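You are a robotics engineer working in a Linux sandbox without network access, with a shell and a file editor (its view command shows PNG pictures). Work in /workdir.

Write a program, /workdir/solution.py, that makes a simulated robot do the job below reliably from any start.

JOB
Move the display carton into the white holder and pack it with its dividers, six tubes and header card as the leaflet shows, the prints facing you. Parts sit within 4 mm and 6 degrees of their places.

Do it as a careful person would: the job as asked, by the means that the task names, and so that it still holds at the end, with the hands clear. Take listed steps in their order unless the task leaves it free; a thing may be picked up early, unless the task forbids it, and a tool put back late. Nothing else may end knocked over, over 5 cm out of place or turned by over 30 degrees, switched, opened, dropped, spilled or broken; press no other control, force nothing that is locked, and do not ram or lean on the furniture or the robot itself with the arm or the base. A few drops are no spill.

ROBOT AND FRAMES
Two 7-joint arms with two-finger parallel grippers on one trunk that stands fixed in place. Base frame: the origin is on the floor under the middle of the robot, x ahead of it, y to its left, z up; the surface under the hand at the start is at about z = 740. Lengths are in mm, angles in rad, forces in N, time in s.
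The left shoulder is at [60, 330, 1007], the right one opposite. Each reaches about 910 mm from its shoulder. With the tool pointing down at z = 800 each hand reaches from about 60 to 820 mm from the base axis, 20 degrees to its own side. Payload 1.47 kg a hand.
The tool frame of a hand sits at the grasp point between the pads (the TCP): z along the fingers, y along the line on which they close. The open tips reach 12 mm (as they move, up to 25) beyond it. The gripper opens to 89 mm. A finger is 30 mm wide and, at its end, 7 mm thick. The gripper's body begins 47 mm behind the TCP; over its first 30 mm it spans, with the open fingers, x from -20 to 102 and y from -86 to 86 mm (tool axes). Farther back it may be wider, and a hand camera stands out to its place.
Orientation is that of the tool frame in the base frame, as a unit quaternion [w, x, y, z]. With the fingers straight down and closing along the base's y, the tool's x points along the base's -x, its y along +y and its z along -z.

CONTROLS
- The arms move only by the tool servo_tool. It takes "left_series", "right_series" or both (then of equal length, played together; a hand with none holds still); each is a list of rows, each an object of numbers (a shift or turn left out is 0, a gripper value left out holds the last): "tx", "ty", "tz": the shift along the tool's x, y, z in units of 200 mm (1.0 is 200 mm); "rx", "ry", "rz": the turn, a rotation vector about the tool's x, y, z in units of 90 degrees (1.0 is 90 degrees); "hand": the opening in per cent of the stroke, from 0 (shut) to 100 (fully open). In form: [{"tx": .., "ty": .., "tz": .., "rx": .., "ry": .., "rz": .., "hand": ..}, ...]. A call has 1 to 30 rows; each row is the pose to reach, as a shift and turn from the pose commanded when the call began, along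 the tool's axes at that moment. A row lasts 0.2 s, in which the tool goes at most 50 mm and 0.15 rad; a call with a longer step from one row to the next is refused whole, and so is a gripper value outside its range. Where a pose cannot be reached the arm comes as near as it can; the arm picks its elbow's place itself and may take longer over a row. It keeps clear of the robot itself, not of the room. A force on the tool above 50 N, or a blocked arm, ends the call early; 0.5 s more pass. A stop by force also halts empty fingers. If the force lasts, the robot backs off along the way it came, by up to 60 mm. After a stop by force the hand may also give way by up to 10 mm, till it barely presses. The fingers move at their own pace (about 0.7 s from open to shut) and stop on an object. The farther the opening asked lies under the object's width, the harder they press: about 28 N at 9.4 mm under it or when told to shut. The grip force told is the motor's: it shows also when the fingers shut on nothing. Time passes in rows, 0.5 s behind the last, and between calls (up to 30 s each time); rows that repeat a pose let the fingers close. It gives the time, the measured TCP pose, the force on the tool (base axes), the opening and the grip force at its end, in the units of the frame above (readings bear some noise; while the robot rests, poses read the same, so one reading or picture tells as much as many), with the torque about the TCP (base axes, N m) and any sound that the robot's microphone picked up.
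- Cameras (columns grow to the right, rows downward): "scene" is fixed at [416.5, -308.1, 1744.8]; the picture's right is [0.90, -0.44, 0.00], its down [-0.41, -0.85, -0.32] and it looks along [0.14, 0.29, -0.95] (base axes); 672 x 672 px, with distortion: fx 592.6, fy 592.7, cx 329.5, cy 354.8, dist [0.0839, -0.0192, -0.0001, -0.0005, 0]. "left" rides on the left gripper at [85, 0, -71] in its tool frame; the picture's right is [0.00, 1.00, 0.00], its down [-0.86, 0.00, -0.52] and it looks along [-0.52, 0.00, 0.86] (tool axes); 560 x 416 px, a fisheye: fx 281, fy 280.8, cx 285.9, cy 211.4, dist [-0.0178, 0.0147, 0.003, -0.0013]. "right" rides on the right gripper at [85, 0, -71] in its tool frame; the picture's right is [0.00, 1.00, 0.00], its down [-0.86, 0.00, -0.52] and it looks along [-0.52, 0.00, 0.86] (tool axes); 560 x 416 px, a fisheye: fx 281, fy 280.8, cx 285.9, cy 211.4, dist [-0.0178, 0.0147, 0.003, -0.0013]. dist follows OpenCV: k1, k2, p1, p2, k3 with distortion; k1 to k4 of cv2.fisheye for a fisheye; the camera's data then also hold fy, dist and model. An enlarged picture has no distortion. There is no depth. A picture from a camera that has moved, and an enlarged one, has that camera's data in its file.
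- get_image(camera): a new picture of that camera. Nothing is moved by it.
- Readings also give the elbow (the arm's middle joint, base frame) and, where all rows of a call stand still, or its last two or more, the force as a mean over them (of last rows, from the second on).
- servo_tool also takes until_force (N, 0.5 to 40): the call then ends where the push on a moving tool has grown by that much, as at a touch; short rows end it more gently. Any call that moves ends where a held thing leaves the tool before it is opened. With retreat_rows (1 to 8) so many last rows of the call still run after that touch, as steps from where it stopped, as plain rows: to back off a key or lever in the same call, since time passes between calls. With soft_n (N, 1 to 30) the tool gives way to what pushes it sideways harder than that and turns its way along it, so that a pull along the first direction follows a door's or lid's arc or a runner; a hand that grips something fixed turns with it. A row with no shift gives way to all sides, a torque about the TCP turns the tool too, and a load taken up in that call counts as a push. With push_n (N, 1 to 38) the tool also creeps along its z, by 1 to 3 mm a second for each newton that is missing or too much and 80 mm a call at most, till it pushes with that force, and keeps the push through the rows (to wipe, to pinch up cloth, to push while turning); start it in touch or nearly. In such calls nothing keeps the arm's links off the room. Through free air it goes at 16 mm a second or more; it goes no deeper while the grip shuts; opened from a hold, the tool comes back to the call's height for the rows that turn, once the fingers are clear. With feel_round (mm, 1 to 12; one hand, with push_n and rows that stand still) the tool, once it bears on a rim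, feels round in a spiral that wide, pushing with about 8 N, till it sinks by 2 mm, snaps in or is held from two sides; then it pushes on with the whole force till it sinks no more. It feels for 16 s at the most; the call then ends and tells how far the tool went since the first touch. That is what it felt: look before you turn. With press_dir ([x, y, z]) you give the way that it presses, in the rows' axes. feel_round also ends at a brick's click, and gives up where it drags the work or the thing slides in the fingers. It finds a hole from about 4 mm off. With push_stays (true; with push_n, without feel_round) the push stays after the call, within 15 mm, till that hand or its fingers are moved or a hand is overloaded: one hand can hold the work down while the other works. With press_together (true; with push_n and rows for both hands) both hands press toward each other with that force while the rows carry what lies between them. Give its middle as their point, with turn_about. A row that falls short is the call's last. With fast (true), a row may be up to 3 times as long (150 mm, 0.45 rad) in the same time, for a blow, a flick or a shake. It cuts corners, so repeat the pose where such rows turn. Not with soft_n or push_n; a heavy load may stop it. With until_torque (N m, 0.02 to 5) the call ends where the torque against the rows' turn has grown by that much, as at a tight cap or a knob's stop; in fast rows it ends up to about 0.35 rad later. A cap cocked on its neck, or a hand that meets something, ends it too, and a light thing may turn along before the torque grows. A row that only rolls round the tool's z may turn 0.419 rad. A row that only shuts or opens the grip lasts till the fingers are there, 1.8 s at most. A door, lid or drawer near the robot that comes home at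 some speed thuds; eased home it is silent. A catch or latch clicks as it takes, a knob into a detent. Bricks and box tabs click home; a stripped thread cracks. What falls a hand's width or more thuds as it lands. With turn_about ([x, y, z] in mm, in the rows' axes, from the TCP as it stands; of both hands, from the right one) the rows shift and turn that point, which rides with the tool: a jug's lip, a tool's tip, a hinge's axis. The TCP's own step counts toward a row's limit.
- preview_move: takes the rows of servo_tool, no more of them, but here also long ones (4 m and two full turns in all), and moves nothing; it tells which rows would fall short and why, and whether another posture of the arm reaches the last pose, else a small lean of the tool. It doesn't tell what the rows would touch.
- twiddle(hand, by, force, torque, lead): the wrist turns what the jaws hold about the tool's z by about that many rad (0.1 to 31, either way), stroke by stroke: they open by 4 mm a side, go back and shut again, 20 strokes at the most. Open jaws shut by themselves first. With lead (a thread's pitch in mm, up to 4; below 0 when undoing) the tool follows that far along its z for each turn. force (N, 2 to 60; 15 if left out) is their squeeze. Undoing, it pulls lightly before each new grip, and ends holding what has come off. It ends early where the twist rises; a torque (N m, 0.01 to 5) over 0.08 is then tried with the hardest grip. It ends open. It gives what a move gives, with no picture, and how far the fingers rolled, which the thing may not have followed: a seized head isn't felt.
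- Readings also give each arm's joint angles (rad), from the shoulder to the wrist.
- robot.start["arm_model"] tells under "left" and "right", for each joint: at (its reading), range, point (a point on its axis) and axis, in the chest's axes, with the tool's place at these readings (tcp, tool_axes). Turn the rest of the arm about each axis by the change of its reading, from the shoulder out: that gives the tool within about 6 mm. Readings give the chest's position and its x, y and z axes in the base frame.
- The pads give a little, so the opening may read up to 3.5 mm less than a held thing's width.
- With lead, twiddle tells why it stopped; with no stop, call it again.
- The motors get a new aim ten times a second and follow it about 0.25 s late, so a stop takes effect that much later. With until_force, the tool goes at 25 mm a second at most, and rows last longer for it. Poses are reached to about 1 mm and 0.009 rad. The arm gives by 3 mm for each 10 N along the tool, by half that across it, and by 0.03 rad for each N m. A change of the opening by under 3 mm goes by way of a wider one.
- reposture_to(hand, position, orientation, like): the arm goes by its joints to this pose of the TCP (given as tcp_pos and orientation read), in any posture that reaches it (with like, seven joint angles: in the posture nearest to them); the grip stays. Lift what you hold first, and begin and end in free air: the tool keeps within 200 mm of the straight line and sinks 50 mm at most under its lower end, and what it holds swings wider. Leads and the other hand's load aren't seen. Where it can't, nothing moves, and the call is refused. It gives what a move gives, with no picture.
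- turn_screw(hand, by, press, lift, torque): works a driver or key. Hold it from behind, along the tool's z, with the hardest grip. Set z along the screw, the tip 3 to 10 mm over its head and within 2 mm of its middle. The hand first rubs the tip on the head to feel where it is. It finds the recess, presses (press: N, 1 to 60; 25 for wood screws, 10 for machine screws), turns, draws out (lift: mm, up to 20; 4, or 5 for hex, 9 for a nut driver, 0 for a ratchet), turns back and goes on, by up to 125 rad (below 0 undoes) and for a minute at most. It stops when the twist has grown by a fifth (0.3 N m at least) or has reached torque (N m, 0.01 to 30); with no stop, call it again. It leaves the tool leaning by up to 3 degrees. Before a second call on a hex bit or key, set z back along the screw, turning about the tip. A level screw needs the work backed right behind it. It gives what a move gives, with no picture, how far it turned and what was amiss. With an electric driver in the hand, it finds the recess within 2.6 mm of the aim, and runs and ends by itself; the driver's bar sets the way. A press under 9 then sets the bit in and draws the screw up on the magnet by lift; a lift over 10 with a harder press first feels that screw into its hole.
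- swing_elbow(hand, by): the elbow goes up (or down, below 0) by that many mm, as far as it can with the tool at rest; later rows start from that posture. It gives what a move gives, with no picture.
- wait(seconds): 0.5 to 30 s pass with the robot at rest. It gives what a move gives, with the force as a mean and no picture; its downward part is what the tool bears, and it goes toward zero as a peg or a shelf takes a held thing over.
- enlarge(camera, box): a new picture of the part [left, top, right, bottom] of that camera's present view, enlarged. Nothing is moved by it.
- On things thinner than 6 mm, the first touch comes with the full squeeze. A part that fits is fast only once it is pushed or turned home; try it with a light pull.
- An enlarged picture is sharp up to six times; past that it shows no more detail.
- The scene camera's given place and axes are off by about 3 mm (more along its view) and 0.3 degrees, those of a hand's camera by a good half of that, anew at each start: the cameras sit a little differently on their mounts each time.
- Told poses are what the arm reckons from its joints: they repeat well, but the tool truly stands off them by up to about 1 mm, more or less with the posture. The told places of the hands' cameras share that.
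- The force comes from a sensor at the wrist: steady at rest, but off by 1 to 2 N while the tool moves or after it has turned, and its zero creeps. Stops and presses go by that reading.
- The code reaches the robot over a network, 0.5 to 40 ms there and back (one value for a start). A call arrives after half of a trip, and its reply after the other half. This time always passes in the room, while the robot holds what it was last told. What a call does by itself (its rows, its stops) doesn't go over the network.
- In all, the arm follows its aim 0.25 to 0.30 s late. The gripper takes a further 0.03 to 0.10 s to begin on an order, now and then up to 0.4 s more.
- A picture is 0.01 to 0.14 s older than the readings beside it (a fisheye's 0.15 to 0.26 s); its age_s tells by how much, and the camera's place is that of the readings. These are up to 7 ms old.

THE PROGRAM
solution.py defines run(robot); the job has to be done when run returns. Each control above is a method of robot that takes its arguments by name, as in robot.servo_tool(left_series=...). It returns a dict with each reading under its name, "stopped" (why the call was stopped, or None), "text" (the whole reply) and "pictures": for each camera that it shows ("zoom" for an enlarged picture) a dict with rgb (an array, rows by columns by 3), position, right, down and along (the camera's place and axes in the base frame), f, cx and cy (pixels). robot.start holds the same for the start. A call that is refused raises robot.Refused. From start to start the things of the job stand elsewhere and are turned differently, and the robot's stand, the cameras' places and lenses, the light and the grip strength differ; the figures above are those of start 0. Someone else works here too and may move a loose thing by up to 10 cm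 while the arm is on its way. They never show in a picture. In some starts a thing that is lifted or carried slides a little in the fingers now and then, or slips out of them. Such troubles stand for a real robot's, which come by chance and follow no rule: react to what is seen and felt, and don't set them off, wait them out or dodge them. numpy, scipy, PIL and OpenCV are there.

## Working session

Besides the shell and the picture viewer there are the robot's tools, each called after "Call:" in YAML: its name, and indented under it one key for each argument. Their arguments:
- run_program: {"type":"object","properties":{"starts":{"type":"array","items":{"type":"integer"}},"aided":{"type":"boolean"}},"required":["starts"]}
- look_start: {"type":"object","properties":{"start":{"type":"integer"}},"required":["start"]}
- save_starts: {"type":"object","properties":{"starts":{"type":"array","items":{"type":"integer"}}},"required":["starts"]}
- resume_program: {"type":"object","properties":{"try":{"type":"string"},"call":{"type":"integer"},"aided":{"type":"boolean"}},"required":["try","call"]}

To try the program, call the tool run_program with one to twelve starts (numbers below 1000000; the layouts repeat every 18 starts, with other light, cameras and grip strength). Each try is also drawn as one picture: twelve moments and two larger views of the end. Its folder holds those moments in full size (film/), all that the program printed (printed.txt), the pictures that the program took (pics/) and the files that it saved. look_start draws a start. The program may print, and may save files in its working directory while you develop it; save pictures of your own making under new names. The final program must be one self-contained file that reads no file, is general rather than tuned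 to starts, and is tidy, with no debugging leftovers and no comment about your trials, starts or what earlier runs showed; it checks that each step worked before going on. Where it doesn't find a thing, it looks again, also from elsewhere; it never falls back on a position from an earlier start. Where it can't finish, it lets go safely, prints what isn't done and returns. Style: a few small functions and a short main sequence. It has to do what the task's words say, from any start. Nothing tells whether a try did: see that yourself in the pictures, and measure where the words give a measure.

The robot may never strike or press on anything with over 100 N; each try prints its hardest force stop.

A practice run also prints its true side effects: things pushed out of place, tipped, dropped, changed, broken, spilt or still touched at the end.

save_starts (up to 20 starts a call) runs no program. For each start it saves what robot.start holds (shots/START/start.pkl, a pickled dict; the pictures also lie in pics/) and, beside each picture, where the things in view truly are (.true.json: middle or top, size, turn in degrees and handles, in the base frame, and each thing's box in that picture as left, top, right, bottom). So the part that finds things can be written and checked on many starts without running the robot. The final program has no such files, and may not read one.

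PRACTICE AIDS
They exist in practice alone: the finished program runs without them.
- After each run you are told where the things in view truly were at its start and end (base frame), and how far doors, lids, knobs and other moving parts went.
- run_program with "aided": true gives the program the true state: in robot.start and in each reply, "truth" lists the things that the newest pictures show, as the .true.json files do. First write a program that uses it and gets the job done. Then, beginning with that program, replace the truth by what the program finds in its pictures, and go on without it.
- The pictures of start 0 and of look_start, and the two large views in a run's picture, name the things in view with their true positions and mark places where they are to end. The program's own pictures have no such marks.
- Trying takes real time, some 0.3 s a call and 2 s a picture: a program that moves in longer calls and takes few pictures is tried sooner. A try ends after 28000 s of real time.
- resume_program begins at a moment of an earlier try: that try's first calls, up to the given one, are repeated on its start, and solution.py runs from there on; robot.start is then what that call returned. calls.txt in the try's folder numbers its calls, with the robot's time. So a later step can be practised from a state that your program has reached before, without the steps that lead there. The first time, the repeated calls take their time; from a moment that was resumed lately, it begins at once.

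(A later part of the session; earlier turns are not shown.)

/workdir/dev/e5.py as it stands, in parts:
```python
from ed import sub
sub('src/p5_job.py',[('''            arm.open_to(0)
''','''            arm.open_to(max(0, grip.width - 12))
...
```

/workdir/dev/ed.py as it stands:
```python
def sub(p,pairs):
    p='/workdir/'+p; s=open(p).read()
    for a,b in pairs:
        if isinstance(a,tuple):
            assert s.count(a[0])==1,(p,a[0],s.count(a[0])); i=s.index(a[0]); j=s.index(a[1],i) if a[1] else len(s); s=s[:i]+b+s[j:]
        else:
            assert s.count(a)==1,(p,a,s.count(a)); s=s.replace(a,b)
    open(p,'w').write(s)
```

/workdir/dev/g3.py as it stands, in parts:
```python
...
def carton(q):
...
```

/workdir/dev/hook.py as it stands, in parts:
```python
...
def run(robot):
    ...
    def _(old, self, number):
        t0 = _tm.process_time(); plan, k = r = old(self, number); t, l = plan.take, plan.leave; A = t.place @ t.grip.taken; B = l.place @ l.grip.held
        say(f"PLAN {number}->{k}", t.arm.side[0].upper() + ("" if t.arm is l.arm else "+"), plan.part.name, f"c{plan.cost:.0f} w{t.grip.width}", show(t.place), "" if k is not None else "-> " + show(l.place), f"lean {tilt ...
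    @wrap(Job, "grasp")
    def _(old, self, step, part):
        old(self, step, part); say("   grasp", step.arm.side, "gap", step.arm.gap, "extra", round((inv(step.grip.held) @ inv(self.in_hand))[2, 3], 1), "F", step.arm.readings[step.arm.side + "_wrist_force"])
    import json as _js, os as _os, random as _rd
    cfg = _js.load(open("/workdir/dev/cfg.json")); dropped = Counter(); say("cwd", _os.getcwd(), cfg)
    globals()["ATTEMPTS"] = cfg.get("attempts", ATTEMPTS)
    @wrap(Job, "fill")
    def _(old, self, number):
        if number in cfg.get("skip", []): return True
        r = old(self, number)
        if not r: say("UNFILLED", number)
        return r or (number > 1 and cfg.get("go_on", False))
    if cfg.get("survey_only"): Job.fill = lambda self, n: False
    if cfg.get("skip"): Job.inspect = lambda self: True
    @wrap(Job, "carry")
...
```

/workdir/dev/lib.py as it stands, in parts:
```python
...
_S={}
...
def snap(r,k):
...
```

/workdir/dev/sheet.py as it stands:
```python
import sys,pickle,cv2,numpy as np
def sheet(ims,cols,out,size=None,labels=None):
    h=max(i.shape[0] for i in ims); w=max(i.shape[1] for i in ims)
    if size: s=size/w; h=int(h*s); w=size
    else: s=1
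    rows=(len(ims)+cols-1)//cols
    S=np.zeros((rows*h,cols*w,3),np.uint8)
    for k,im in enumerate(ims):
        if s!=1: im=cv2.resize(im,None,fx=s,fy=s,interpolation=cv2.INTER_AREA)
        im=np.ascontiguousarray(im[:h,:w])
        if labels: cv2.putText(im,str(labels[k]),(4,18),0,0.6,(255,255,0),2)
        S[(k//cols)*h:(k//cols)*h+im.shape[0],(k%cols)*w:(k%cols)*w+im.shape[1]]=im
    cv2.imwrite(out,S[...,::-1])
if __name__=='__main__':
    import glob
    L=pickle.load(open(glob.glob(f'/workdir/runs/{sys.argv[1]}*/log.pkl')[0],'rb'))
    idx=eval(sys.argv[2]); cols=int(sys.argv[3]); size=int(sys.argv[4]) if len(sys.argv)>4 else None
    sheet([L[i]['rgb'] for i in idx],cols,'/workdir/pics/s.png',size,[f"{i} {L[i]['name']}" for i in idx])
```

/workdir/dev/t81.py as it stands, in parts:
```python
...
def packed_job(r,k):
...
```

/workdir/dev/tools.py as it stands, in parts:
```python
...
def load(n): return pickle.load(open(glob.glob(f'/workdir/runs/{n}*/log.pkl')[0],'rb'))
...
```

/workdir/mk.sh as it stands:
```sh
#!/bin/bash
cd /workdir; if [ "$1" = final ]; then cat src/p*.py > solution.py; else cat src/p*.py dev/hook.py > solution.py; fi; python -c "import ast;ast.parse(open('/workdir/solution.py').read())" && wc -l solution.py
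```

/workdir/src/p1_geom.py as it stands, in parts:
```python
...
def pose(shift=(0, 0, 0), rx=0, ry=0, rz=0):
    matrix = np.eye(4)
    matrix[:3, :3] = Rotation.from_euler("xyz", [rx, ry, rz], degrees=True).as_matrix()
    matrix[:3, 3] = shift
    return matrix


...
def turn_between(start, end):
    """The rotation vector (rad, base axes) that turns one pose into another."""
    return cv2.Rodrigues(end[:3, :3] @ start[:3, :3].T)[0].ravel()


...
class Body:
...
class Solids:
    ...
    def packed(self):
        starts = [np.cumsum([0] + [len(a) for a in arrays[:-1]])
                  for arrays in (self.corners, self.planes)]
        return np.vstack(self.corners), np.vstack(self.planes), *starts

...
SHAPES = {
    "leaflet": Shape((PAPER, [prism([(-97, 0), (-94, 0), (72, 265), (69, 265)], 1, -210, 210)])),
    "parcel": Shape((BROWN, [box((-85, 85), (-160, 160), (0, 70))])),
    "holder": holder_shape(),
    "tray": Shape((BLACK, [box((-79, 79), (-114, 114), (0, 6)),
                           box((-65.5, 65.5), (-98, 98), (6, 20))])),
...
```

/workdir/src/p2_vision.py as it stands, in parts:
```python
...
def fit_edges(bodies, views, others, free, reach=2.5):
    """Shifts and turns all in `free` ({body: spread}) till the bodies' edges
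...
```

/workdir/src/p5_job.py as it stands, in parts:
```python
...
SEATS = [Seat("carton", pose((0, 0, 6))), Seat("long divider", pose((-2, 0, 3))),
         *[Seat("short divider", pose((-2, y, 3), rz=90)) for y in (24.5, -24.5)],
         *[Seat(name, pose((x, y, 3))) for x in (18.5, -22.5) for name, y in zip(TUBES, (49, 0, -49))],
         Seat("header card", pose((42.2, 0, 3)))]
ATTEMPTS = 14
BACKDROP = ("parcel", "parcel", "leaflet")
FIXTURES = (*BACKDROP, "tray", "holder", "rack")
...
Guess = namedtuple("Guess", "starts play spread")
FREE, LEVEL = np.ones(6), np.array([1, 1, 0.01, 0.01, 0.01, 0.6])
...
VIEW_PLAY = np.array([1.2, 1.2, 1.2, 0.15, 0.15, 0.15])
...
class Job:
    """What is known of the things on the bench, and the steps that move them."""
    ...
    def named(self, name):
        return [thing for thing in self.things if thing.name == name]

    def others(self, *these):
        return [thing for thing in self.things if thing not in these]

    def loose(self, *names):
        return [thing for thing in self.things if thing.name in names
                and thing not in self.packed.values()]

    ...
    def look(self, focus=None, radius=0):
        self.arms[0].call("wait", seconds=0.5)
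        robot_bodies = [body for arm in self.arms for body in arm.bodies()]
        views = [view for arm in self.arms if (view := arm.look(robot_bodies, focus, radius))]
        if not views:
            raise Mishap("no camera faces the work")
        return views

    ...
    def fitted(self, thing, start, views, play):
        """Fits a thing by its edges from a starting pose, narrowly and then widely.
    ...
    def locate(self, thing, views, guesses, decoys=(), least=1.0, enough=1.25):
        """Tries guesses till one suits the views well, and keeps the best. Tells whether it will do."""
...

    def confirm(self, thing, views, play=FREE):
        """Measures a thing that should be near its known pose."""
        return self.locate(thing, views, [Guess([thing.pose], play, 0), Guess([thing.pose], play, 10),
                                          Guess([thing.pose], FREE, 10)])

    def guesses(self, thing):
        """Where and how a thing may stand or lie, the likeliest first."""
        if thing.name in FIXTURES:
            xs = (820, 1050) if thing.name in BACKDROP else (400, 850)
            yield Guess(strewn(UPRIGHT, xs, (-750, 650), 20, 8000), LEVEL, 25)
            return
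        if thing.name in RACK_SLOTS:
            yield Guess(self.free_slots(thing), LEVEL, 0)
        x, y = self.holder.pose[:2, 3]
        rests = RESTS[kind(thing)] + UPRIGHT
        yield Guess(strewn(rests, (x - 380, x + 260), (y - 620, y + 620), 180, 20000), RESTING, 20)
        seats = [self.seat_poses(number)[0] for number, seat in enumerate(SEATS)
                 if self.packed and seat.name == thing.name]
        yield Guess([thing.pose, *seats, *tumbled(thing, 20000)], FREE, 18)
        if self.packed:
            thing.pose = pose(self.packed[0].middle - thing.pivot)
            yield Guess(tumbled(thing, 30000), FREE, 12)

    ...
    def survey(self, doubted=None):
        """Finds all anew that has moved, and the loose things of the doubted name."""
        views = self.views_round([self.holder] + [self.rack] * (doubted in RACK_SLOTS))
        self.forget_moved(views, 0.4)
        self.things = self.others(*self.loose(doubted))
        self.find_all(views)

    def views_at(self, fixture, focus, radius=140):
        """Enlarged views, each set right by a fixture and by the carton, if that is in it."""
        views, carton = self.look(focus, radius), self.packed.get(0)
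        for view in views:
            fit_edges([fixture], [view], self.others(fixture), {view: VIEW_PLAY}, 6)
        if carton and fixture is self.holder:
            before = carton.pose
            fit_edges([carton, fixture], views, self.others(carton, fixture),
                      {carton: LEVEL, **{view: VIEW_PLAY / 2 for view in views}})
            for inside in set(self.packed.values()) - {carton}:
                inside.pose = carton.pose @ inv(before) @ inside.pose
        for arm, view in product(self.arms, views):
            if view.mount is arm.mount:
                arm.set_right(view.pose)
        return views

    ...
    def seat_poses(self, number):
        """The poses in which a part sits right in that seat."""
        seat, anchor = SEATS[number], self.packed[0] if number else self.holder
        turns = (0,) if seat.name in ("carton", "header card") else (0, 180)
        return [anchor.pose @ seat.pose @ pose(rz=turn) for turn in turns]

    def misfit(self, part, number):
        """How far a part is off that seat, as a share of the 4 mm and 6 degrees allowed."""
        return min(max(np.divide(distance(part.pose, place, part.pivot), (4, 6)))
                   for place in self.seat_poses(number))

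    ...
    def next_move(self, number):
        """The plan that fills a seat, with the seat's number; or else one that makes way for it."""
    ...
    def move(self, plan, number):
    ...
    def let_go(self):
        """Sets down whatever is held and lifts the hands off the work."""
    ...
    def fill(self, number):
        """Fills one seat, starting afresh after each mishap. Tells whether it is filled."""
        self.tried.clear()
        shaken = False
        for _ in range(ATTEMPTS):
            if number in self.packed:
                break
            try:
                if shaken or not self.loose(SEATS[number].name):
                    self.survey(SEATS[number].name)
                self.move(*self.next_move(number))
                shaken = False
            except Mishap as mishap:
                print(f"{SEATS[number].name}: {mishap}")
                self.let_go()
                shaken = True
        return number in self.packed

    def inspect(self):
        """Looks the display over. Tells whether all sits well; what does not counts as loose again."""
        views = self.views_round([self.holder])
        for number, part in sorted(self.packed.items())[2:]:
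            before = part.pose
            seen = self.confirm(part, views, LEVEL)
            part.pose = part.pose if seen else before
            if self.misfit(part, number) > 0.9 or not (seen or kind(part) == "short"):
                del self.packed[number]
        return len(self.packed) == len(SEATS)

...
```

View /workdir/pics/s.png

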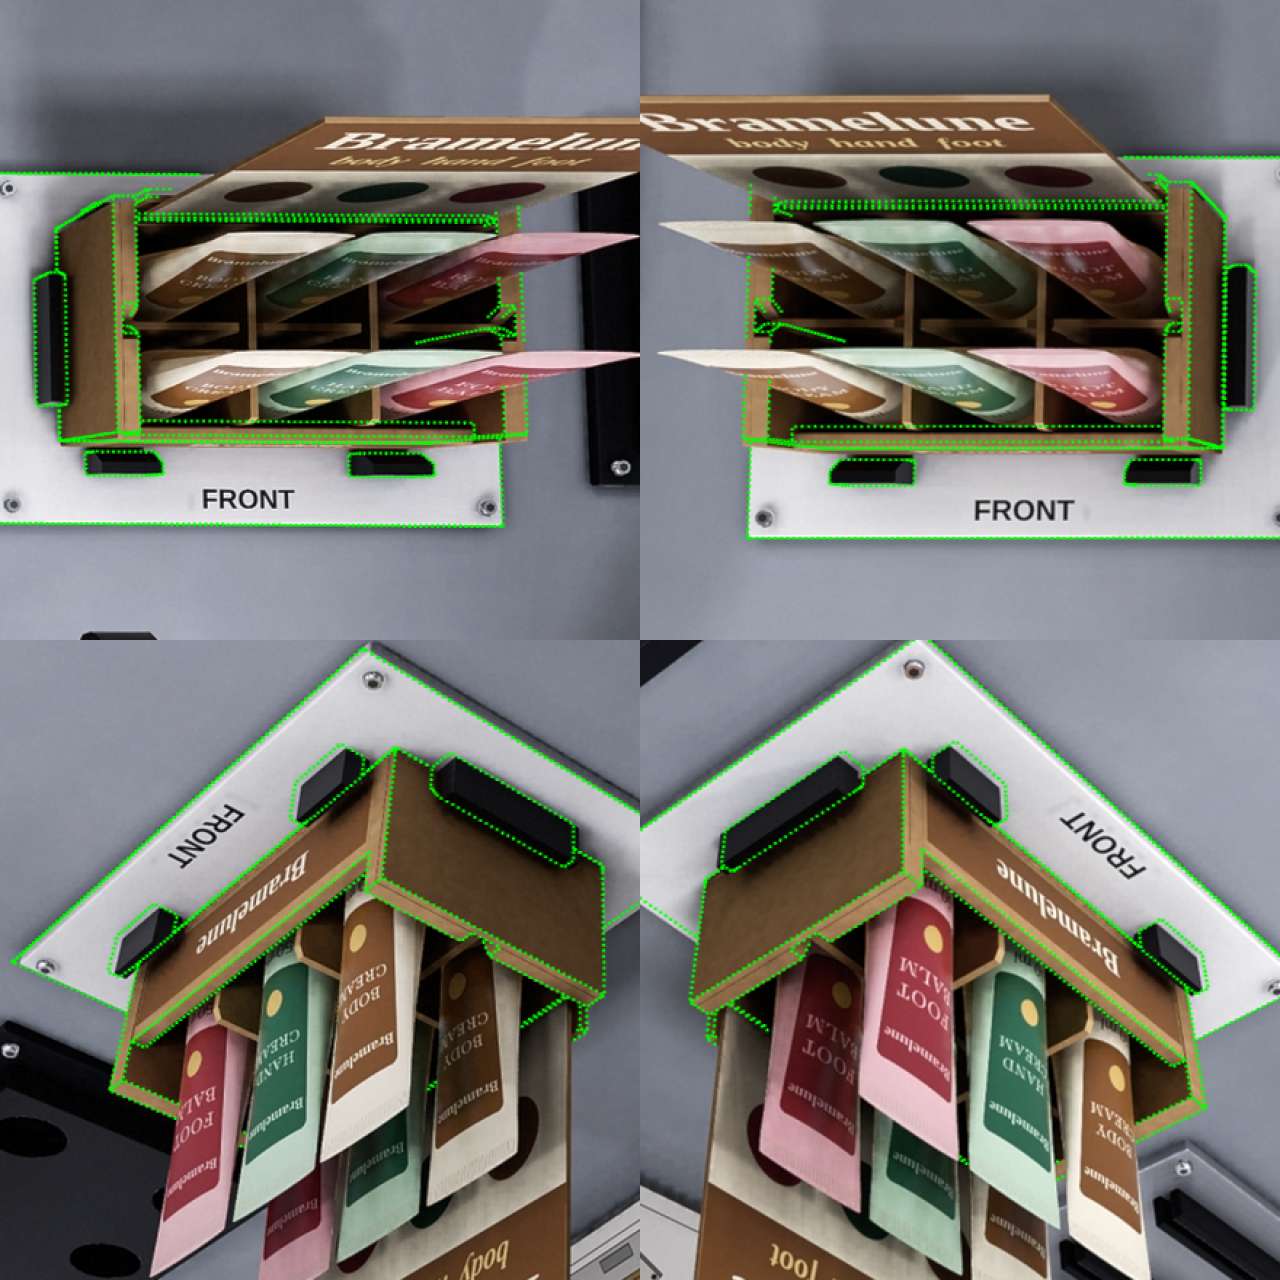

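```bash
cd /workdir/dev; export OMP_NUM_THREADS=1 OPENBLAS_NUM_THREADS=1
cat > t83.py <<'E'
exec(open('lib.py').read())
def state(r,k):
    j,b,V,s=snap(r,k); b.pose=s['after']; return j
job=state('026_start322',67); _,_,V,s=snap('026_start322',68)
print([ (t['name'],t['centre']) for t in s['truth'] if 'carton' in t['name']][:1])
holder=job.named('holder')[0]; carton=job.named('carton')[0]; c0=carton.pose
for vs in (V[2:4],V[6:8]):
    for v in vs:
        v.pose=v.tool0; sh=fit_edges([holder],[v],job.others(holder),{v:VIEW_PLAY},6); print('view',round(sh,2),(v.pose-v.tool0)[:3,3],np.degrees(turn_between(v.tool0,v.pose)))
    p0=[v.pose for v in vs]
    for reach in (2.5,1.5):
      for dx in (-2.8,-1.4,0,1):
        for v,p in zip(vs,p0): v.pose=p
        carton.pose=pose((dx,0,0))@c0
        sh=fit_edges([carton,holder],vs,job.others(carton,holder),{carton:LEVEL,**{v:VIEW_PLAY/2 for v in vs}},reach)
        print(reach,dx,round(sh,2),(carton.pose-holder.pose)[:3,3],[(v.pose-p)[:3,3] for v,p in zip(vs,p0)])
    carton.pose=c0
E
python t83.py; grep -E "misfit (2|3|4) " ../runs/026_start322/dbg.txt | head -3
cat > t84.py <<'E'
import sys,glob,pickle,numpy as np
np.set_printoptions(precision=1,suppress=True,linewidth=200)
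for r in sys.argv[1:]:
  for d in sorted(glob.glob(f'/workdir/runs/{r}*')):
    S=pickle.load(open(d+'/snaps.pkl','rb')); rel=[]
    for k,s in enumerate(S):
        o=dict(s['others'])
        if 'carton' in o and 'holder' in o and np.linalg.norm((o['carton']-o['holder'])[:3,3])<12: rel.append((k,*(o['carton']-o['holder'])[:2,3]))
    if len(rel)>2:
        rel=np.array(rel); j=np.abs(np.diff(rel[:,1:],axis=0)); 
        print(d.split('/')[-1],'x',rel[:,1].min().round(1),rel[:,1].max().round(1),'y',rel[:,2].min().round(1),rel[:,2].max().round(1),'maxjump',j.max(0),rel[1:,0][j.argmax(0)],'last',rel[-1,1:])
E
python t84.py 023 025 026
```

```text
[('display carton', [608.0, -99.0, 779.0])]
view 0.91 [0.12 1.45 0.47] [ 0.08 -0.01  0.08]
view 0.83 [ 0.14 -0.   -0.3 ] [ 0.02  0.02 -0.09]
2.5 -2.8 0.48 [-1.43  1.26  6.02] [array([ 0.05, -0.01, -0.09]), array([-0.01, -0.07,  0.01])]
2.5 -1.4 0.76 [1.03 1.25 6.02] [array([ 0.03, -0.04, -0.14]), array([ 0.03, -0.04, -0.07])]
2.5 0 0.76 [1.05 1.24 6.02] [array([ 0.04, -0.04, -0.13]), array([ 0.04, -0.04, -0.06])]
2.5 1 0.76 [1.06 1.24 6.02] [array([ 0.04, -0.04, -0.13]), array([ 0.05, -0.04, -0.06])]
1.5 -2.8 0.46 [-1.45  1.25  6.02] [array([ 0.05, -0.01, -0.08]), array([-0.01, -0.06, -0.  ])]
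1.5 -1.4 0.76 [1.03 1.25 6.02] [array([ 0.03, -0.04, -0.14]), array([ 0.03, -0.04, -0.07])]
1.5 0 0.75 [1.05 1.25 6.02] [array([ 0.04, -0.04, -0.13]), array([ 0.04, -0.04, -0.06])]
1.5 1 0.75 [1.05 1.24 6.02] [array([ 0.04, -0.04, -0.14]), array([ 0.05, -0.04, -0.08])]
view 0.73 [1.14 0.15 0.57] [ 0.02 -0.03  0.04]
view 0.72 [1.32 0.33 0.22] [-0.03 -0.09 -0.11]
2.5 -2.8 0.48 [-0.04  1.17  6.02] [array([ 0.27, -0.2 , -0.26]), array([ 0.22,  0.17, -0.35])]
2.5 -1.4 0.48 [-0.02  1.17  6.02] [array([ 0.27, -0.2 , -0.25]), array([ 0.21,  0.15, -0.32])]
2.5 0 0.71 [3.7  1.23 6.02] [array([ 0.34, -0.18, -0.33]), array([ 0.21,  0.1 , -0.26])]
2.5 1 0.71 [3.72 1.22 6.02] [array([ 0.34, -0.18, -0.33]), array([ 0.2 ,  0.1 , -0.26])]
1.5 -2.8 0.43 [-1.55  1.18  6.02] [array([ 0.28, -0.13, -0.23]), array([ 0.22,  0.12, -0.3 ])]
1.5 -1.4 0.49 [-0.01  1.17  6.02] [array([ 0.27, -0.18, -0.24]), array([ 0.21,  0.14, -0.31])]
1.5 0 0.71 [3.7  1.22 6.02] [array([ 0.34, -0.18, -0.34]), array([ 0.21,  0.1 , -0.27])]
1.5 1 0.71 [3.71 1.23 6.02] [array([ 0.34, -0.17, -0.34]), array([ 0.2 ,  0.1 , -0.26])]
[116 227s]    misfit 2 50.63
[133 256s]    misfit 2 0.15
[142 265s]    misfit 3 85.32
023_start252 x 0.1 0.3 y 0.5 0.8 maxjump [0.1 0.4] [48. 48.] last [0.1 0.7]
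023_start253 x 0.4 0.9 y 0.0 0.4 maxjump [0.3 0.2] [71. 49.] last [0.9 0.2]
023_start255 x 0.2 3.6 y -0.3 0.3 maxjump [2.2 0.4] [69. 60.] last [3.2 0.2]
023_start256 x 0.3 0.8 y -0.5 -0.1 maxjump [0.2 0.2] [36. 48.] last [ 0.8 -0.3]
023_start258 x 0.7 1.1 y -0.9 -0.6 maxjump [0.3 0.3] [39. 53.] last [ 1.1 -0.8]
023_start259 x 0.5 1.4 y -0.4 0.2 maxjump [0.4 0.4] [40. 42.] last [ 1.2 -0.4]
023_start261 x -1.5 0.0 y -1.7 0.1 maxjump [1.1 1. ] [75. 73.] last [-1.1 -0.8]
023_start262 x 1.0 1.4 y -0.1 0.1 maxjump [0.2 0.2] [71. 54.] last [1.3 0. ]
023_start263 x 0.3 2.9 y -1.0 -0.2 maxjump [1.7 0.4] [66. 46.] last [ 2.4 -1. ]
023_start266 x -0.1 0.4 y 0.2 0.8 maxjump [0.2 0.3] [39. 70.] last [0.2 0.5]
023_start267 x 0.2 1.1 y 0.1 0.7 maxjump [0.5 0.3] [51. 73.] last [1.1 0.4]
023_start269 x 0.5 1.1 y -0.0 0.4 maxjump [0.2 0.2] [47. 55.] last [1.1 0.1]
025_start293 x 0.1 0.7 y -1.0 -0.4 maxjump [0.3 0.4] [90. 40.] last [ 0.4 -0.8]
025_start297 x 0.6 1.4 y -0.7 -0.0 maxjump [0.5 0.3] [37. 45.] last [ 1.1 -0.5]
025_start302 x -0.3 0.0 y -2.6 0.4 maxjump [0.2 2.7] [95. 48.] last [-0.3  0.1]
025_start308 x -0.5 0.4 y -0.4 0.8 maxjump [0.3 0.6] [42. 49.] last [0.4 0.4]
026_start306 x 0.5 1.6 y -0.0 1.4 maxjump [0.4 0.9] [39. 39.] last [1.6 1. ]
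026_start307 x 0.9 1.3 y 0.0 0.5 maxjump [0.2 0.4] [65. 51.] last [1.  0.4]
026_start311 x 0.6 1.2 y -0.4 0.1 maxjump [0.2 0.5] [66. 57.] last [ 1.1 -0.3]
026_start312 x 0.8 0.9 y -0.1 0.2 maxjump [0.1 0.3] [54. 60.] last [0.9 0. ]
026_start313 x 0.8 1.4 y 0.3 1.0 maxjump [0.3 0.6] [54. 51.] last [1.3 0.5]
026_start314 x 0.6 2.1 y -0.4 0.1 maxjump [1.2 0.5] [66. 64.] last [ 1.4 -0.2]
026_start316 x 0.9 1.4 y -0.1 0.2 maxjump [0.3 0.3] [74. 71.] last [ 1.2 -0.1]
026_start318 x 0.5 3.4 y 0.0 0.4 maxjump [2.4 0.3] [75. 54.] last [1.1 0.2]
026_start319 x 0.1 0.6 y -0.5 0.1 maxjump [0.5 0.5] [43. 51.] last [ 0.5 -0.1]
026_start320 x -0.5 0.7 y -1.4 -0.3 maxjump [0.7 0.5] [47. 47.] last [ 0.1 -1.4]
026_start321 x -1.4 0.5 y -1.0 0.8 maxjump [1.3 1.6] [48. 41.] last [-0.3 -0.2]
026_start322 x 1.3 4.0 y -0.4 1.4 maxjump [2.3 1.4] [68. 40.] last [2. 1.]
```

```bash
cd /workdir/dev; export OMP_NUM_THREADS=1 OPENBLAS_NUM_THREADS=1
cat > t85.py <<'E'
exec(open('lib.py').read())
def state(r,k):
    j,b,V,s=snap(r,k); b.pose=s['after']; return j
def align(job,vs,variant):
    holder=job.named('holder')[0]; carton=job.named('carton')[0]; sh=[]
    for v in vs:
        v.pose=v.tool0
        bodies=[holder] if variant=='A' else [holder,carton]
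        sh.append(fit_edges(bodies,[v],job.others(*bodies),{v:VIEW_PLAY},6))
    before=carton.pose
    s2=fit_edges([carton,holder],vs,job.others(carton,holder),{carton:LEVEL,**{v:VIEW_PLAY/2 for v in vs}})
    for t in job.things:
        if t is not carton and t.name not in FIXTURES and norm((t.middle-carton.middle)[:2])<90: t.pose=carton.pose@inv(before)@t.pose
    return f"h{np.round(sh,2)} c{s2:.2f} {(carton.pose-holder.pose)[:2,3]}"
if __name__=='__main__':
  for r in sys.argv[2:]:
    for d in sorted(glob.glob(f'/workdir/runs/{r}*')):
        name=d.split('/')[-1]; S=pickle.load(open(d+'/snaps.pkl','rb')); _S[d]=S
        k=[k for k,s in enumerate(S) if len(s['views'])==8 and s['name']=='short divider' and k and S[k-1]['name']=='header card' and s['n']>200][0]
        for variant in sys.argv[1]:
            job=state(name,k-1); _,_,V,s=snap(name,k)
            o=f"{name} {variant} {(job.named('carton')[0].pose-job.named('holder')[0].pose)[:2,3]} | {align(job,V[2:4],variant)} | {align(job,V[6:8],variant)}"
            qs=[job.fitted(t,t.pose,[v for v in V if v.bend is None],LEVEL)[0] for t in job.named('green tube')+job.named('pink tube')]
            print(o,np.round(qs,2),flush=True)
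        del _S[d]
E
time (python t85.py AB 026_start32 026_start318 026_start314 > /tmp/a.txt 2>&1 &  python t85.py AB 026_start30 026_start313 026_start316 025_start308 025_start297 > /tmp/b.txt 2>&1; wait); cat /tmp/a.txt /tmp/b.txt | cut -c5-230
```

```text
start320 A [ 0.15 -0.88] | h[0.86 0.79] c0.71 [-0.01 -1.03] | h[0.82 0.75] c0.70 [ 0.11 -1.17] [1.37 1.36 1.38 1.41]
start320 B [ 0.15 -0.88] | h[0.85 0.78] c0.71 [-0.01 -0.98] | h[0.84 0.76] c0.72 [ 0.08 -1.13] [1.39 1.38 1.4  1.42]
start321 A [-0.81 -1.02] | h[0.81 0.81] c0.70 [-0.2  -1.01] | h[0.65 0.72] c0.77 [-0.33 -0.24] [1.33 1.25 1.34 1.31]
start321 B [-0.81 -1.02] | h[0.82 0.8 ] c0.69 [-0.24 -1.04] | h[0.64 0.56] c0.78 [-0.39 -0.3 ] [1.34 1.27 1.36 1.32]
start322 A [1.42 1.3 ] | h[0.91 0.83] c0.76 [1.05 1.24] | h[0.72 0.72] c0.70 [3.7  1.22] [1.08 1.04 1.15 1.  ]
start322 B [1.42 1.3 ] | h[0.89 0.81] c0.76 [1.07 1.26] | h[0.89 0.88] c0.72 [1.53 1.18] [1.41 1.33 1.5  1.34]
start318 A [1.05 0.2 ] | h[0.89 0.88] c0.75 [0.57 0.21] | h[0.9  0.89] c0.73 [1.1  0.16] [1.28 1.4  1.24 1.42]
start318 B [1.05 0.2 ] | h[0.86 0.85] c0.74 [0.59 0.19] | h[0.93 0.89] c0.72 [1.1  0.16] [1.28 1.44 1.26 1.46]
start314 A [ 0.98 -0.15] | h[0.86 0.79] c0.73 [ 0.81 -0.02] | h[0.82 0.67] c0.65 [ 1.41 -0.19] [1.22 1.37 1.31 1.41]
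start314 B [ 0.98 -0.15] | h[0.87 0.6 ] c0.74 [ 0.87 -0.1 ] | h[0.84 0.62] c0.65 [ 1.38 -0.13] [1.25 1.39 1.3  1.44]
start306 A [1.47 1.01] | h[0.82 0.9 ] c0.73 [1.1  0.99] | h[0.77 0.84] c0.65 [1.57 1.03] [1.21 1.33 1.4  1.19]
start306 B [1.47 1.01] | h[0.85 0.79] c0.74 [1.13 0.97] | h[0.81 0.88] c0.67 [1.49 1.04] [1.25 1.37 1.43 1.23]
start307 A [1.21 0.47] | h[0.94 0.9 ] c0.87 [0.9  0.43] | h[0.89 0.91] c0.88 [1.04 0.39] [1.31 1.36 1.41 1.33]
start307 B [1.21 0.47] | h[0.93 0.88] c0.87 [0.95 0.45] | h[0.9  0.92] c0.89 [1.07 0.38] [1.32 1.4  1.45 1.34]
start313 A [1.08 0.27] | h[0.9 0.9] c0.74 [0.95 0.33] | h[0.72 0.83] c0.79 [1.34 0.54] [1.43 1.34 1.45 1.31]
start313 B [1.08 0.27] | h[0.88 0.91] c0.75 [0.95 0.32] | h[0.74 0.86] c0.81 [1.32 0.54] [1.44 1.34 1.46 1.33]
start316 A [1.3  0.14] | h[0.86 0.82] c0.80 [ 0.81 -0.06] | h[0.9  0.81] c0.75 [ 1.22 -0.08] [1.29 1.36 1.32 1.42]
start316 B [1.3  0.14] | h[0.82 0.81] c0.80 [ 0.85 -0.01] | h[0.92 0.83] c0.75 [ 1.21 -0.09] [1.32 1.39 1.32 1.46]
start308 A [0.04 0.27] | h[0.85 0.8 ] c0.67 [-0.45  0.77] | h[0.82 0.77] c0.61 [0.13 0.83] [1.42 1.26 1.23 1.34]
start308 B [0.04 0.27] | h[0.84 0.58] c0.67 [-0.39  0.83] | h[0.84 0.78] c0.62 [0.14 0.83] [1.45 1.29 1.25 1.37]
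start297 A [ 1.32 -0.37] | h[0.85 0.81] c0.69 [ 0.92 -0.49] | h[0.84 0.77] c0.70 [ 1.3  -0.46] [1.32 1.29 1.41 1.36]
start297 B [ 1.32 -0.37] | h[0.83 0.8 ] c0.70 [ 0.95 -0.44] | h[0.84 0.75] c0.71 [ 1.29 -0.47] [1.35 1.32 1.43 1.36]
real	2m50.270s
user	4m56.184s
sys	0m0.752s
```

```bash
cd /workdir/dev; export OMP_NUM_THREADS=1 OPENBLAS_NUM_THREADS=1
cat > t86.py <<'E'
src=open('t85.py').read().split("if __name__")[0]; exec(src)
import random; random.seed(int(sys.argv[1]))
for r in sys.argv[2:]:
    for d in sorted(glob.glob(f'/workdir/runs/{r}*')):
        name=d.split('/')[-1]; S=pickle.load(open(d+'/snaps.pkl','rb')); _S[d]=S
        ks=[]
        for k,s in enumerate(S[:68]):
            o=dict(s['others'])
            if len(s['views'])==2 and 'carton' in o and norm((o['carton']-o['holder'])[:3,3])<12 and norm((s['after']-o['holder'])[:2,3])<80: ks.append(k)
        for k in sorted(random.sample(ks,3))+ks[-2:-1]:
            o=f"{name[9:]} {k} {S[k]['name'][:8]}"
            for variant in 'AB':
                job,b,V,s=snap(name,k); b.pose=s['after']; a=align(job,V,variant); q=job.fitted(b,b.pose,V,FREE)[0]
                c=job.named('carton')[0]; tb=[t for t in s['truth'] if 'carton' in t['name']]
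                e=''
                cand=[t for t in s['truth'] if b.name.split()[-1] in t['name']]
                if tb and cand:
                    t=min(cand,key=lambda t:norm(t['centre']-b.middle)); e=np.round((b.middle-c.middle-np.array(t['centre'])+tb[0]['centre']),1)
                o+=f" | {a} q{q:.2f} {e}"
            print(o,flush=True)
        del _S[d]
E
time (python t86.py 0 026_start32 026_start318 026_start314 > /tmp/a.txt 2>&1 &  python t86.py 1 026_start30 026_start313 026_start316 023_start255 > /tmp/b.txt 2>&1; wait); cat /tmp/a.txt /tmp/b.txt | sed 's/  */ /g' | cut -c1-200
```

```text
320 40 long div | h[0.96 0.77] c0.76 [ 0.67 -0.52] q1.88 [-0.7 -0. 0.5] | h[0.96 0.78] c0.77 [ 0.72 -0.54] q1.88 [-0.7 -0. 0.5]
320 56 pink tub | h[0.83 0.94] c0.70 [-0.37 -1. ] q1.37 [0.2 0. 0.3] | h[0.85 0.94] c0.71 [-0.33 -1.01] q1.37 [ 0.2 -0.1 0.3]
320 58 cream tu | h[0.96 0.69] c0.70 [-0.01 -0.9 ] q1.45 [-0.1 -0.8 0.1] | h[0.96 0.71] c0.70 [ 0.04 -0.89] q1.45 [-0.1 -0.8 0.1]
320 66 pink tub | h[0.95 0.8 ] c0.78 [-0.24 -0.94] q1.41 [0.1 0.1 1.2] | h[0.95 0.83] c0.79 [-0.2 -0.96] q1.40 [0.2 0.1 1.1]
321 49 short di | h[0.84 0.71] c0.77 [-0.54 -0.86] q1.80 [-0.6 0.3 0.4] | h[0.8 0.61] c0.77 [-0.59 -0.8 ] q1.79 [-0.5 0.3 0.3]
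321 52 cream tu | h[0.66 0.87] c0.79 [-0. -0.88] q1.51 [-0.1 -0.6 -0.1] | h[0.66 0.86] c0.80 [ 0.01 -0.88] q1.51 [-0.2 -0.6 0. ]
321 65 green tu | h[0.86 0.76] c0.80 [-0.35 -0.91] q1.41 [-0.7 -0.1 0.8] | h[0.87 0.67] c0.83 [-0.45 -0.9 ] q1.42 [-0.8 -0.3 0.8]
321 65 green tu | h[0.86 0.76] c0.80 [-0.35 -0.91] q1.41 [-0.7 -0.1 0.8] | h[0.87 0.67] c0.83 [-0.45 -0.9 ] q1.42 [-0.8 -0.3 0.8]
322 52 green tu | h[0.75 0.96] c0.76 [1.39 1.06] q1.42 [ 0. -0.5 0.2] | h[0.89 0.96] c0.76 [1.41 1.04] q1.43 [ 0. -0.6 0.1]
322 55 pink tub | h[0.74 0.97] c0.73 [1.38 1.13] q1.46 [-0. -0.3 0.2] | h[0.9 0.97] c0.74 [1.39 1.09] q1.47 [ 0. -0.3 0.2]
322 61 green tu | h[0.75 0.97] c0.74 [1.42 1.12] q1.38 [0.1 0.2 0.4] | h[0.91 0.97] c0.75 [1.44 1.09] q1.38 [0.1 0.1 0.2]
322 66 header c | h[0.9 0.68] c0.83 [1.48 1.33] q1.85 [-0.1 -0.6 -0.1] | h[0.92 0.83] c0.84 [1.48 1.35] q1.85 [ 0. -0.6 -0.2]
318 48 short di | h[0.89 0.92] c0.74 [0.56 0.12] q1.80 [-0. 0.1 0.6] | h[0.9 0.93] c0.75 [0.61 0.09] q1.80 [ 0. -0. 0.5]
318 54 cream tu | h[0.93 0.92] c0.81 [0.82 0.01] q1.63 [ 0.5 -0.5 0. ] | h[0.93 0.93] c0.82 [0.85 0.01] q1.63 [ 0.6 -0.6 -0.1]
318 57 green tu | h[0.92 0.74] c0.73 [0.86 0.23] q1.45 [-0.1 -0.6 0.8] | h[0.93 0.93] c0.74 [0.87 0.2 ] q1.45 [-0. -0.6 0.7]
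318 66 green tu | h[0.92 0.76] c0.80 [0.91 0.24] q1.44 [ 0.3 -0.2 0.9] | h[0.92 0.93] c0.80 [0.9 0.21] q1.43 [ 0.4 -0.3 0.8]
314 46 short di | h[0.85 0.83] c0.66 [ 0.75 -0.34] q1.77 [ 0.8 -0.1 0.5] | h[0.85 0.86] c0.66 [ 0.77 -0.37] q1.78 [ 0.9 -0.1 0.5]
314 56 green tu | h[0.83 0.9 ] c0.67 [ 0.81 -0.07] q1.33 [ 0.5 -0.1 0.3] | h[0.85 0.9 ] c0.69 [ 0.87 -0.08] q1.33 [ 0.5 -0.3 0.1]
314 61 cream tu | h[0.9 0.81] c0.70 [ 0.8 -0.39] q1.56 [-0.3 -0. 0.9] | h[0.89 0.88] c0.72 [ 0.94 -0.45] q1.55 [-0.2 -0.1 0.8]
314 66 green tu | h[0.87 0.83] c0.72 [ 0.83 -0.08] q1.39 [ 0.2 -0.1 0.5] | h[0.87 0.85] c0.76 [ 0.97 -0.1 ] q1.39 [ 0.4 -0.3 0.4]
306 42 short di | h[0.78 0.68] c0.69 [0.98 0.93] q1.76 [ 0.1 -0.1 0.4] | h[0.87 0.65] c0.70 [1.05 0.88] q1.76 [ 0.1 -0.1 0.4]
306 45 short di | h[0.9 0.85] c0.70 [1.14 1.07] q1.76 [ 0.8 0.3 -0.4] | h[0.9 0.86] c0.72 [1.23 1.08] q1.72 [ 0.8 0.3 -0.3]
306 51 green tu | h[0.96 0.65] c0.70 [1.02 1.04] q1.44 [-0.3 0.1 0.3] | h[0.96 0.63] c0.71 [1.06 1.04] q1.45 [-0.2 -0.1 0.1]
306 65 pink tub | h[0.96 0.55] c0.71 [1.1 0.97] q1.49 [-0.2 -0.3 0.9] | h[0.96 0.59] c0.70 [1.13 0.94] q1.49 [-0.1 -0.3 0.8]
307 43 short di | h[0.91 0.94] c0.86 [1.31 0.51] q1.78 [ 0.1 -0.3 -0. ] | h[0.92 0.93] c0.86 [1.33 0.5 ] q1.79 [ 0. -0.3 0. ]
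307 62 green tu | h[0.97 0.93] c0.88 [1.13 0.39] q1.42 [-0.4 -0.6 1.1] | h[0.97 0.93] c0.88 [1.14 0.37] q1.41 [-0.4 -0.7 1.1]
307 63 green tu | h[0.97 0.94] c0.91 [1.16 0.4 ] q1.46 [-0.5 -0.6 0.5] | h[0.97 0.93] c0.91 [1.16 0.39] q1.45 [-0.5 -0.6 0.5]
307 65 pink tub | h[0.97 0.91] c0.87 [0.93 0.43] q1.48 [-0.2 0.2 0.6] | h[0.96 0.92] c0.88 [0.93 0.41] q1.48 [-0.1 0.2 0.5]
313 51 cream tu | h[0.67 0.72] c0.61 [1.01 0.94] q1.43 [-1.3 2.2 1.3] | h[0.92 0.81] c0.80 [1.17 0.61] q1.59 [-0.2 1.1 0.1]
313 52 cream tu | h[0.72 0.73] c0.57 [1.05 0.97] q1.54 [-1.6 2.5 1.9] | h[0.8 0.9] c0.81 [1.2 0.56] q1.55 [0.2 0.7 0.2]
313 62 pink tub | h[0.98 0.67] c0.76 [1.2 0.55] q1.57 [-0.8 0.3 1.3] | h[0.96 0.75] c0.78 [1.2 0.54] q1.57 [-0.8 0.4 1.3]
313 63 pink tub | h[0.7 0.97] c0.79 [1.2 0.59] q1.47 [-0.4 0.4 0.6] | h[0.75 0.97] c0.80 [1.21 0.59] q1.47 [-0.4 0.4 0.7]
316 44 long div | h[0.97 0.82] c0.83 [ 1.42 -0.01] q1.90 [-0.1 -0. 0.5] | h[0.98 0.82] c0.83 [ 1.42 -0.02] q1.90 [-0.1 -0. 0.5]
316 47 short di | h[0.84 0.79] c0.87 [1.18 0.18] q1.83 [ 0.9 0.1 -0.1] | h[0.81 0.78] c0.87 [1.19 0.14] q1.83 [0.8 0.1 0. ]
316 63 cream tu | h[0.97 0.79] c0.81 [1.19 0.05] q1.46 [ 0.3 -1.1 1.4] | h[0.97 0.79] c0.81 [1.2 0.04] q1.47 [ 0.3 -1.2 1.5]
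316 63 cream tu | h[0.97 0.79] c0.81 [1.19 0.05] q1.46 [ 0.3 -1.1 1.4] | h[0.97 0.79] c0.81 [1.2 0.04] q1.47 [ 0.3 -1.2 1.5]
255 39 long div | h[0.96 0.67] c0.73 [0.84 0.26] q1.83 [-0.1 -0. 0.9] | h[0.96 0.84] c0.75 [0.84 0.29] q1.83 [0. 0. 0.8]
255 57 pink tub | h[0.98 0.62] c0.68 [0.71 0.14] q1.54 [0.4 0.4 0.3] | h[0.98 0.49] c0.69 [0.69 0.11] q1.54 [0.4 0.4 0.3]
255 61 cream tu | h[0.65 0.88] c0.79 [ 0.83 -0.14] q1.59 [0.4 0.2 0.5] | h[0.61 0.88] c0.79 [ 0.85 -0.16] q1.60 [0.4 0.1 0.4]
255 66 pink tub | h[0.96 0.62] c0.71 [0.79 0.07] q1.40 [0.2 1.3 0.7] | h[0.96 0.55] c0.72 [0.77 0.06] q1.40 [0.4 1.2 0.6]
real	1m24.314s
user	2m33.513s
sys	0m1.455s
```

```bash
cd /workdir/dev; export OMP_NUM_THREADS=1 OPENBLAS_NUM_THREADS=1; cp -r ../src ../old/src_k
cat > /tmp/e.py <<'E'
import sys; sys.path.insert(0,'/workdir/dev')
from ed import sub
sub('src/p5_job.py',[
('ATTEMPTS = 14\n','MOVES, MISHAPS = 16, 8  # at most, for one seat\n'),
(('        views, carton = self.look(focus, radius), self.packed.get(0)','            for inside in set('),
'''        views, carton = self.look(focus, radius), self.packed.get(0)
        marks = [fixture, carton] if carton and fixture is self.holder else [fixture]
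        for view in views:
            fit_edges(marks, [view], self.others(*marks), {view: VIEW_PLAY}, 6)
        if carton in marks:
            before = carton.pose
            fit_edges(marks, views, self.others(*marks),
                      {carton: LEVEL, **{view: VIEW_PLAY / 2 for view in views}})
'''),
(('    def confirm(self, thing, views, play=FREE):','    def guesses'),
'''    def confirm(self, thing, views, play, least=1.0):
        """Measures a thing that should be near its known pose."""
        return self.locate(thing, views, [Guess([thing.pose], play, 0), Guess([thing.pose], play, 10),
                                          Guess([thing.pose], FREE, 10)], least=least)

'''),
(('        shaken = False\n        for _ in range(ATTEMPTS):','    def inspect'),
'''        name, failed = SEATS[number].name, [False]
        while number not in self.packed and len(failed) <= MOVES and sum(failed) < MISHAPS:
            try:
                if failed[-1] or not self.loose(name):
                    self.survey(name)
                self.move(*self.next_move(number))
                failed.append(False)
            except Mishap as mishap:
                print(f"{name}: {mishap}")
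                self.let_go()
                failed.append(True)
        return number in self.packed

'''),
(('            before = part.pose\n            seen = self.confirm','                del self.packed[number]'),
'''            if not self.confirm(part, views, LEVEL, least=0.8) or self.misfit(part, number) > 0.9:
'''),
])
sub('dev/hook.py',[('    globals()["ATTEMPTS"] = cfg.get("attempts", ATTEMPTS)\n','')])
E
python /tmp/e.py; grep -n "confirm(" ../src/*.py; sed -n '/def views_at/,/def views_of/p;/def fill/,$p' ../src/p5_job.py
cat > t87.py <<'E'
exec(open('t81.py').read().split("if __name__")[0])
# quality that a missing tube gets: ask for seats that are still empty
for r,k in (('024_start283',70),('024_start272',57),('024_start275',75)):
    job,V,s=packed_job(r,k)
    for n in range(4,11):
        if n not in job.packed:
            b=Body(SHAPES[SEATS[n].name],job.seat_poses(n)[0],SEATS[n].name); job.things.append(b); Q=[]
            def q(th,*a):
                x=Job.fitted(job,th,*a); Q.append(round(float(x[0]),2)); return x
            job.fitted=q
            print(r,n,job.confirm(b,V[:8],LEVEL,0.8),Q,round(job.misfit(b,n),2),flush=True); job.things.remove(b)
            if n>8: break
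E
timeout 200 python t87.py
```

```text
../src/p5_job.py:207:    def confirm(self, thing, views, play, least=1.0):
../src/p5_job.py:312:        return self.confirm(part, self.views_of(part), LEVEL if square else FREE)
../src/p5_job.py:635:            if not self.confirm(part, views, LEVEL, least=0.8) or self.misfit(part, number) > 0.9:
    def views_at(self, fixture, focus, radius=140):
        """Enlarged views, each set right by a fixture and by the carton, if that is in it."""
        views, carton = self.look(focus, radius), self.packed.get(0)
        marks = [fixture, carton] if carton and fixture is self.holder else [fixture]
        for view in views:
            fit_edges(marks, [view], self.others(*marks), {view: VIEW_PLAY}, 6)
        if carton in marks:
            before = carton.pose
            fit_edges(marks, views, self.others(*marks),
                      {carton: LEVEL, **{view: VIEW_PLAY / 2 for view in views}})
            for inside in set(self.packed.values()) - {carton}:
                inside.pose = carton.pose @ inv(before) @ inside.pose
        for arm, view in product(self.arms, views):
            if view.mount is arm.mount:
                arm.set_right(view.pose)
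        return views

    def views_of(self, part):
    def fill(self, number):
        """Fills one seat, starting afresh after each mishap. Tells whether it is filled."""
        self.tried.clear()
        name, failed = SEATS[number].name, [False]
        while number not in self.packed and len(failed) <= MOVES and sum(failed) < MISHAPS:
            try:
                if failed[-1] or not self.loose(name):
                    self.survey(name)
                self.move(*self.next_move(number))
                failed.append(False)
            except Mishap as mishap:
                print(f"{name}: {mishap}")
                self.let_go()
                failed.append(True)
        return number in self.packed

    def inspect(self):
        """Looks the display over. Tells whether all sits well; what does not counts as loose again."""
        views = self.views_round([self.holder])
        for number, part in sorted(self.packed.items())[2:]:
            if not self.confirm(part, views, LEVEL, least=0.8) or self.misfit(part, number) > 0.9:
                del self.packed[number]
        return len(self.packed) == len(SEATS)

    def withdraw(self):
        self.let_go()
        with suppress(Mishap):
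            for arm in sorted(self.arms, key=lambda arm: arm.tool[2, 3]):
                self.perch(arm)


def run(robot):
    job = Job(robot)
    try:
        job.first_survey()
        for _ in range(3):
            if not all(job.fill(number) for number in range(len(SEATS))) or job.inspect():
                break
    except Mishap as mishap:
        print(mishap)
    job.withdraw()
    undone = [seat.name for number, seat in enumerate(SEATS)
              if number not in job.packed or job.misfit(job.packed[number], number) > 1]
    print("Not done: " + ", ".join(undone) if undone else "The display is packed.")
024_start283 8 True [0.28, 1.4, 0.54] 10.29
024_start283 9 True [0.18, 1.47, 0.56] 10.39
024_start272 7 True [1.39] 1.01
024_start272 8 True [0.22, 1.41, 1.48] 10.22
024_start272 9 True [0.18, 1.41, 1.02] 10.25
024_start275 9 True [0.39, 1.41, 1.41] 9.98
```

```bash
cd /workdir; echo '{}' > dev/cfg.json; ./mk.sh final; python - <<'E'
import ast,re,collections
src=open('/workdir/solution.py').read(); t=ast.parse(src)
names=[n.name for n in ast.walk(t) if isinstance(n,(ast.FunctionDef,ast.ClassDef))]
names+=[a.asname or a.name for n in ast.walk(t) if isinstance(n,(ast.Import,ast.ImportFrom)) for a in n.names]
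names+=[x.id for n in t.body if isinstance(n,ast.Assign) for tg in n.targets for x in ast.walk(tg) if isinstance(x,ast.Name)]
print('unused',[n for n in set(names) if len(re.findall(r'\b'+n+r'\b',src))<2])
print('longest',sorted([(n.end_lineno-n.lineno+1,n.name) for n in ast.walk(t) if isinstance(n,ast.FunctionDef)])[-6:])
print(re.findall(r'open\(|pickle|truth|print\(',src))
E
python -c "import solution"; cp solution.py old/final_1.py
```

```text
1664 solution.py
unused ['run']
longest [(23, 'locate'), (23, 'match_edges'), (25, 'search'), (26, 'fit_edges'), (26, 'meeting'), (26, 'route')]
['print(', 'print(', 'print(']
```

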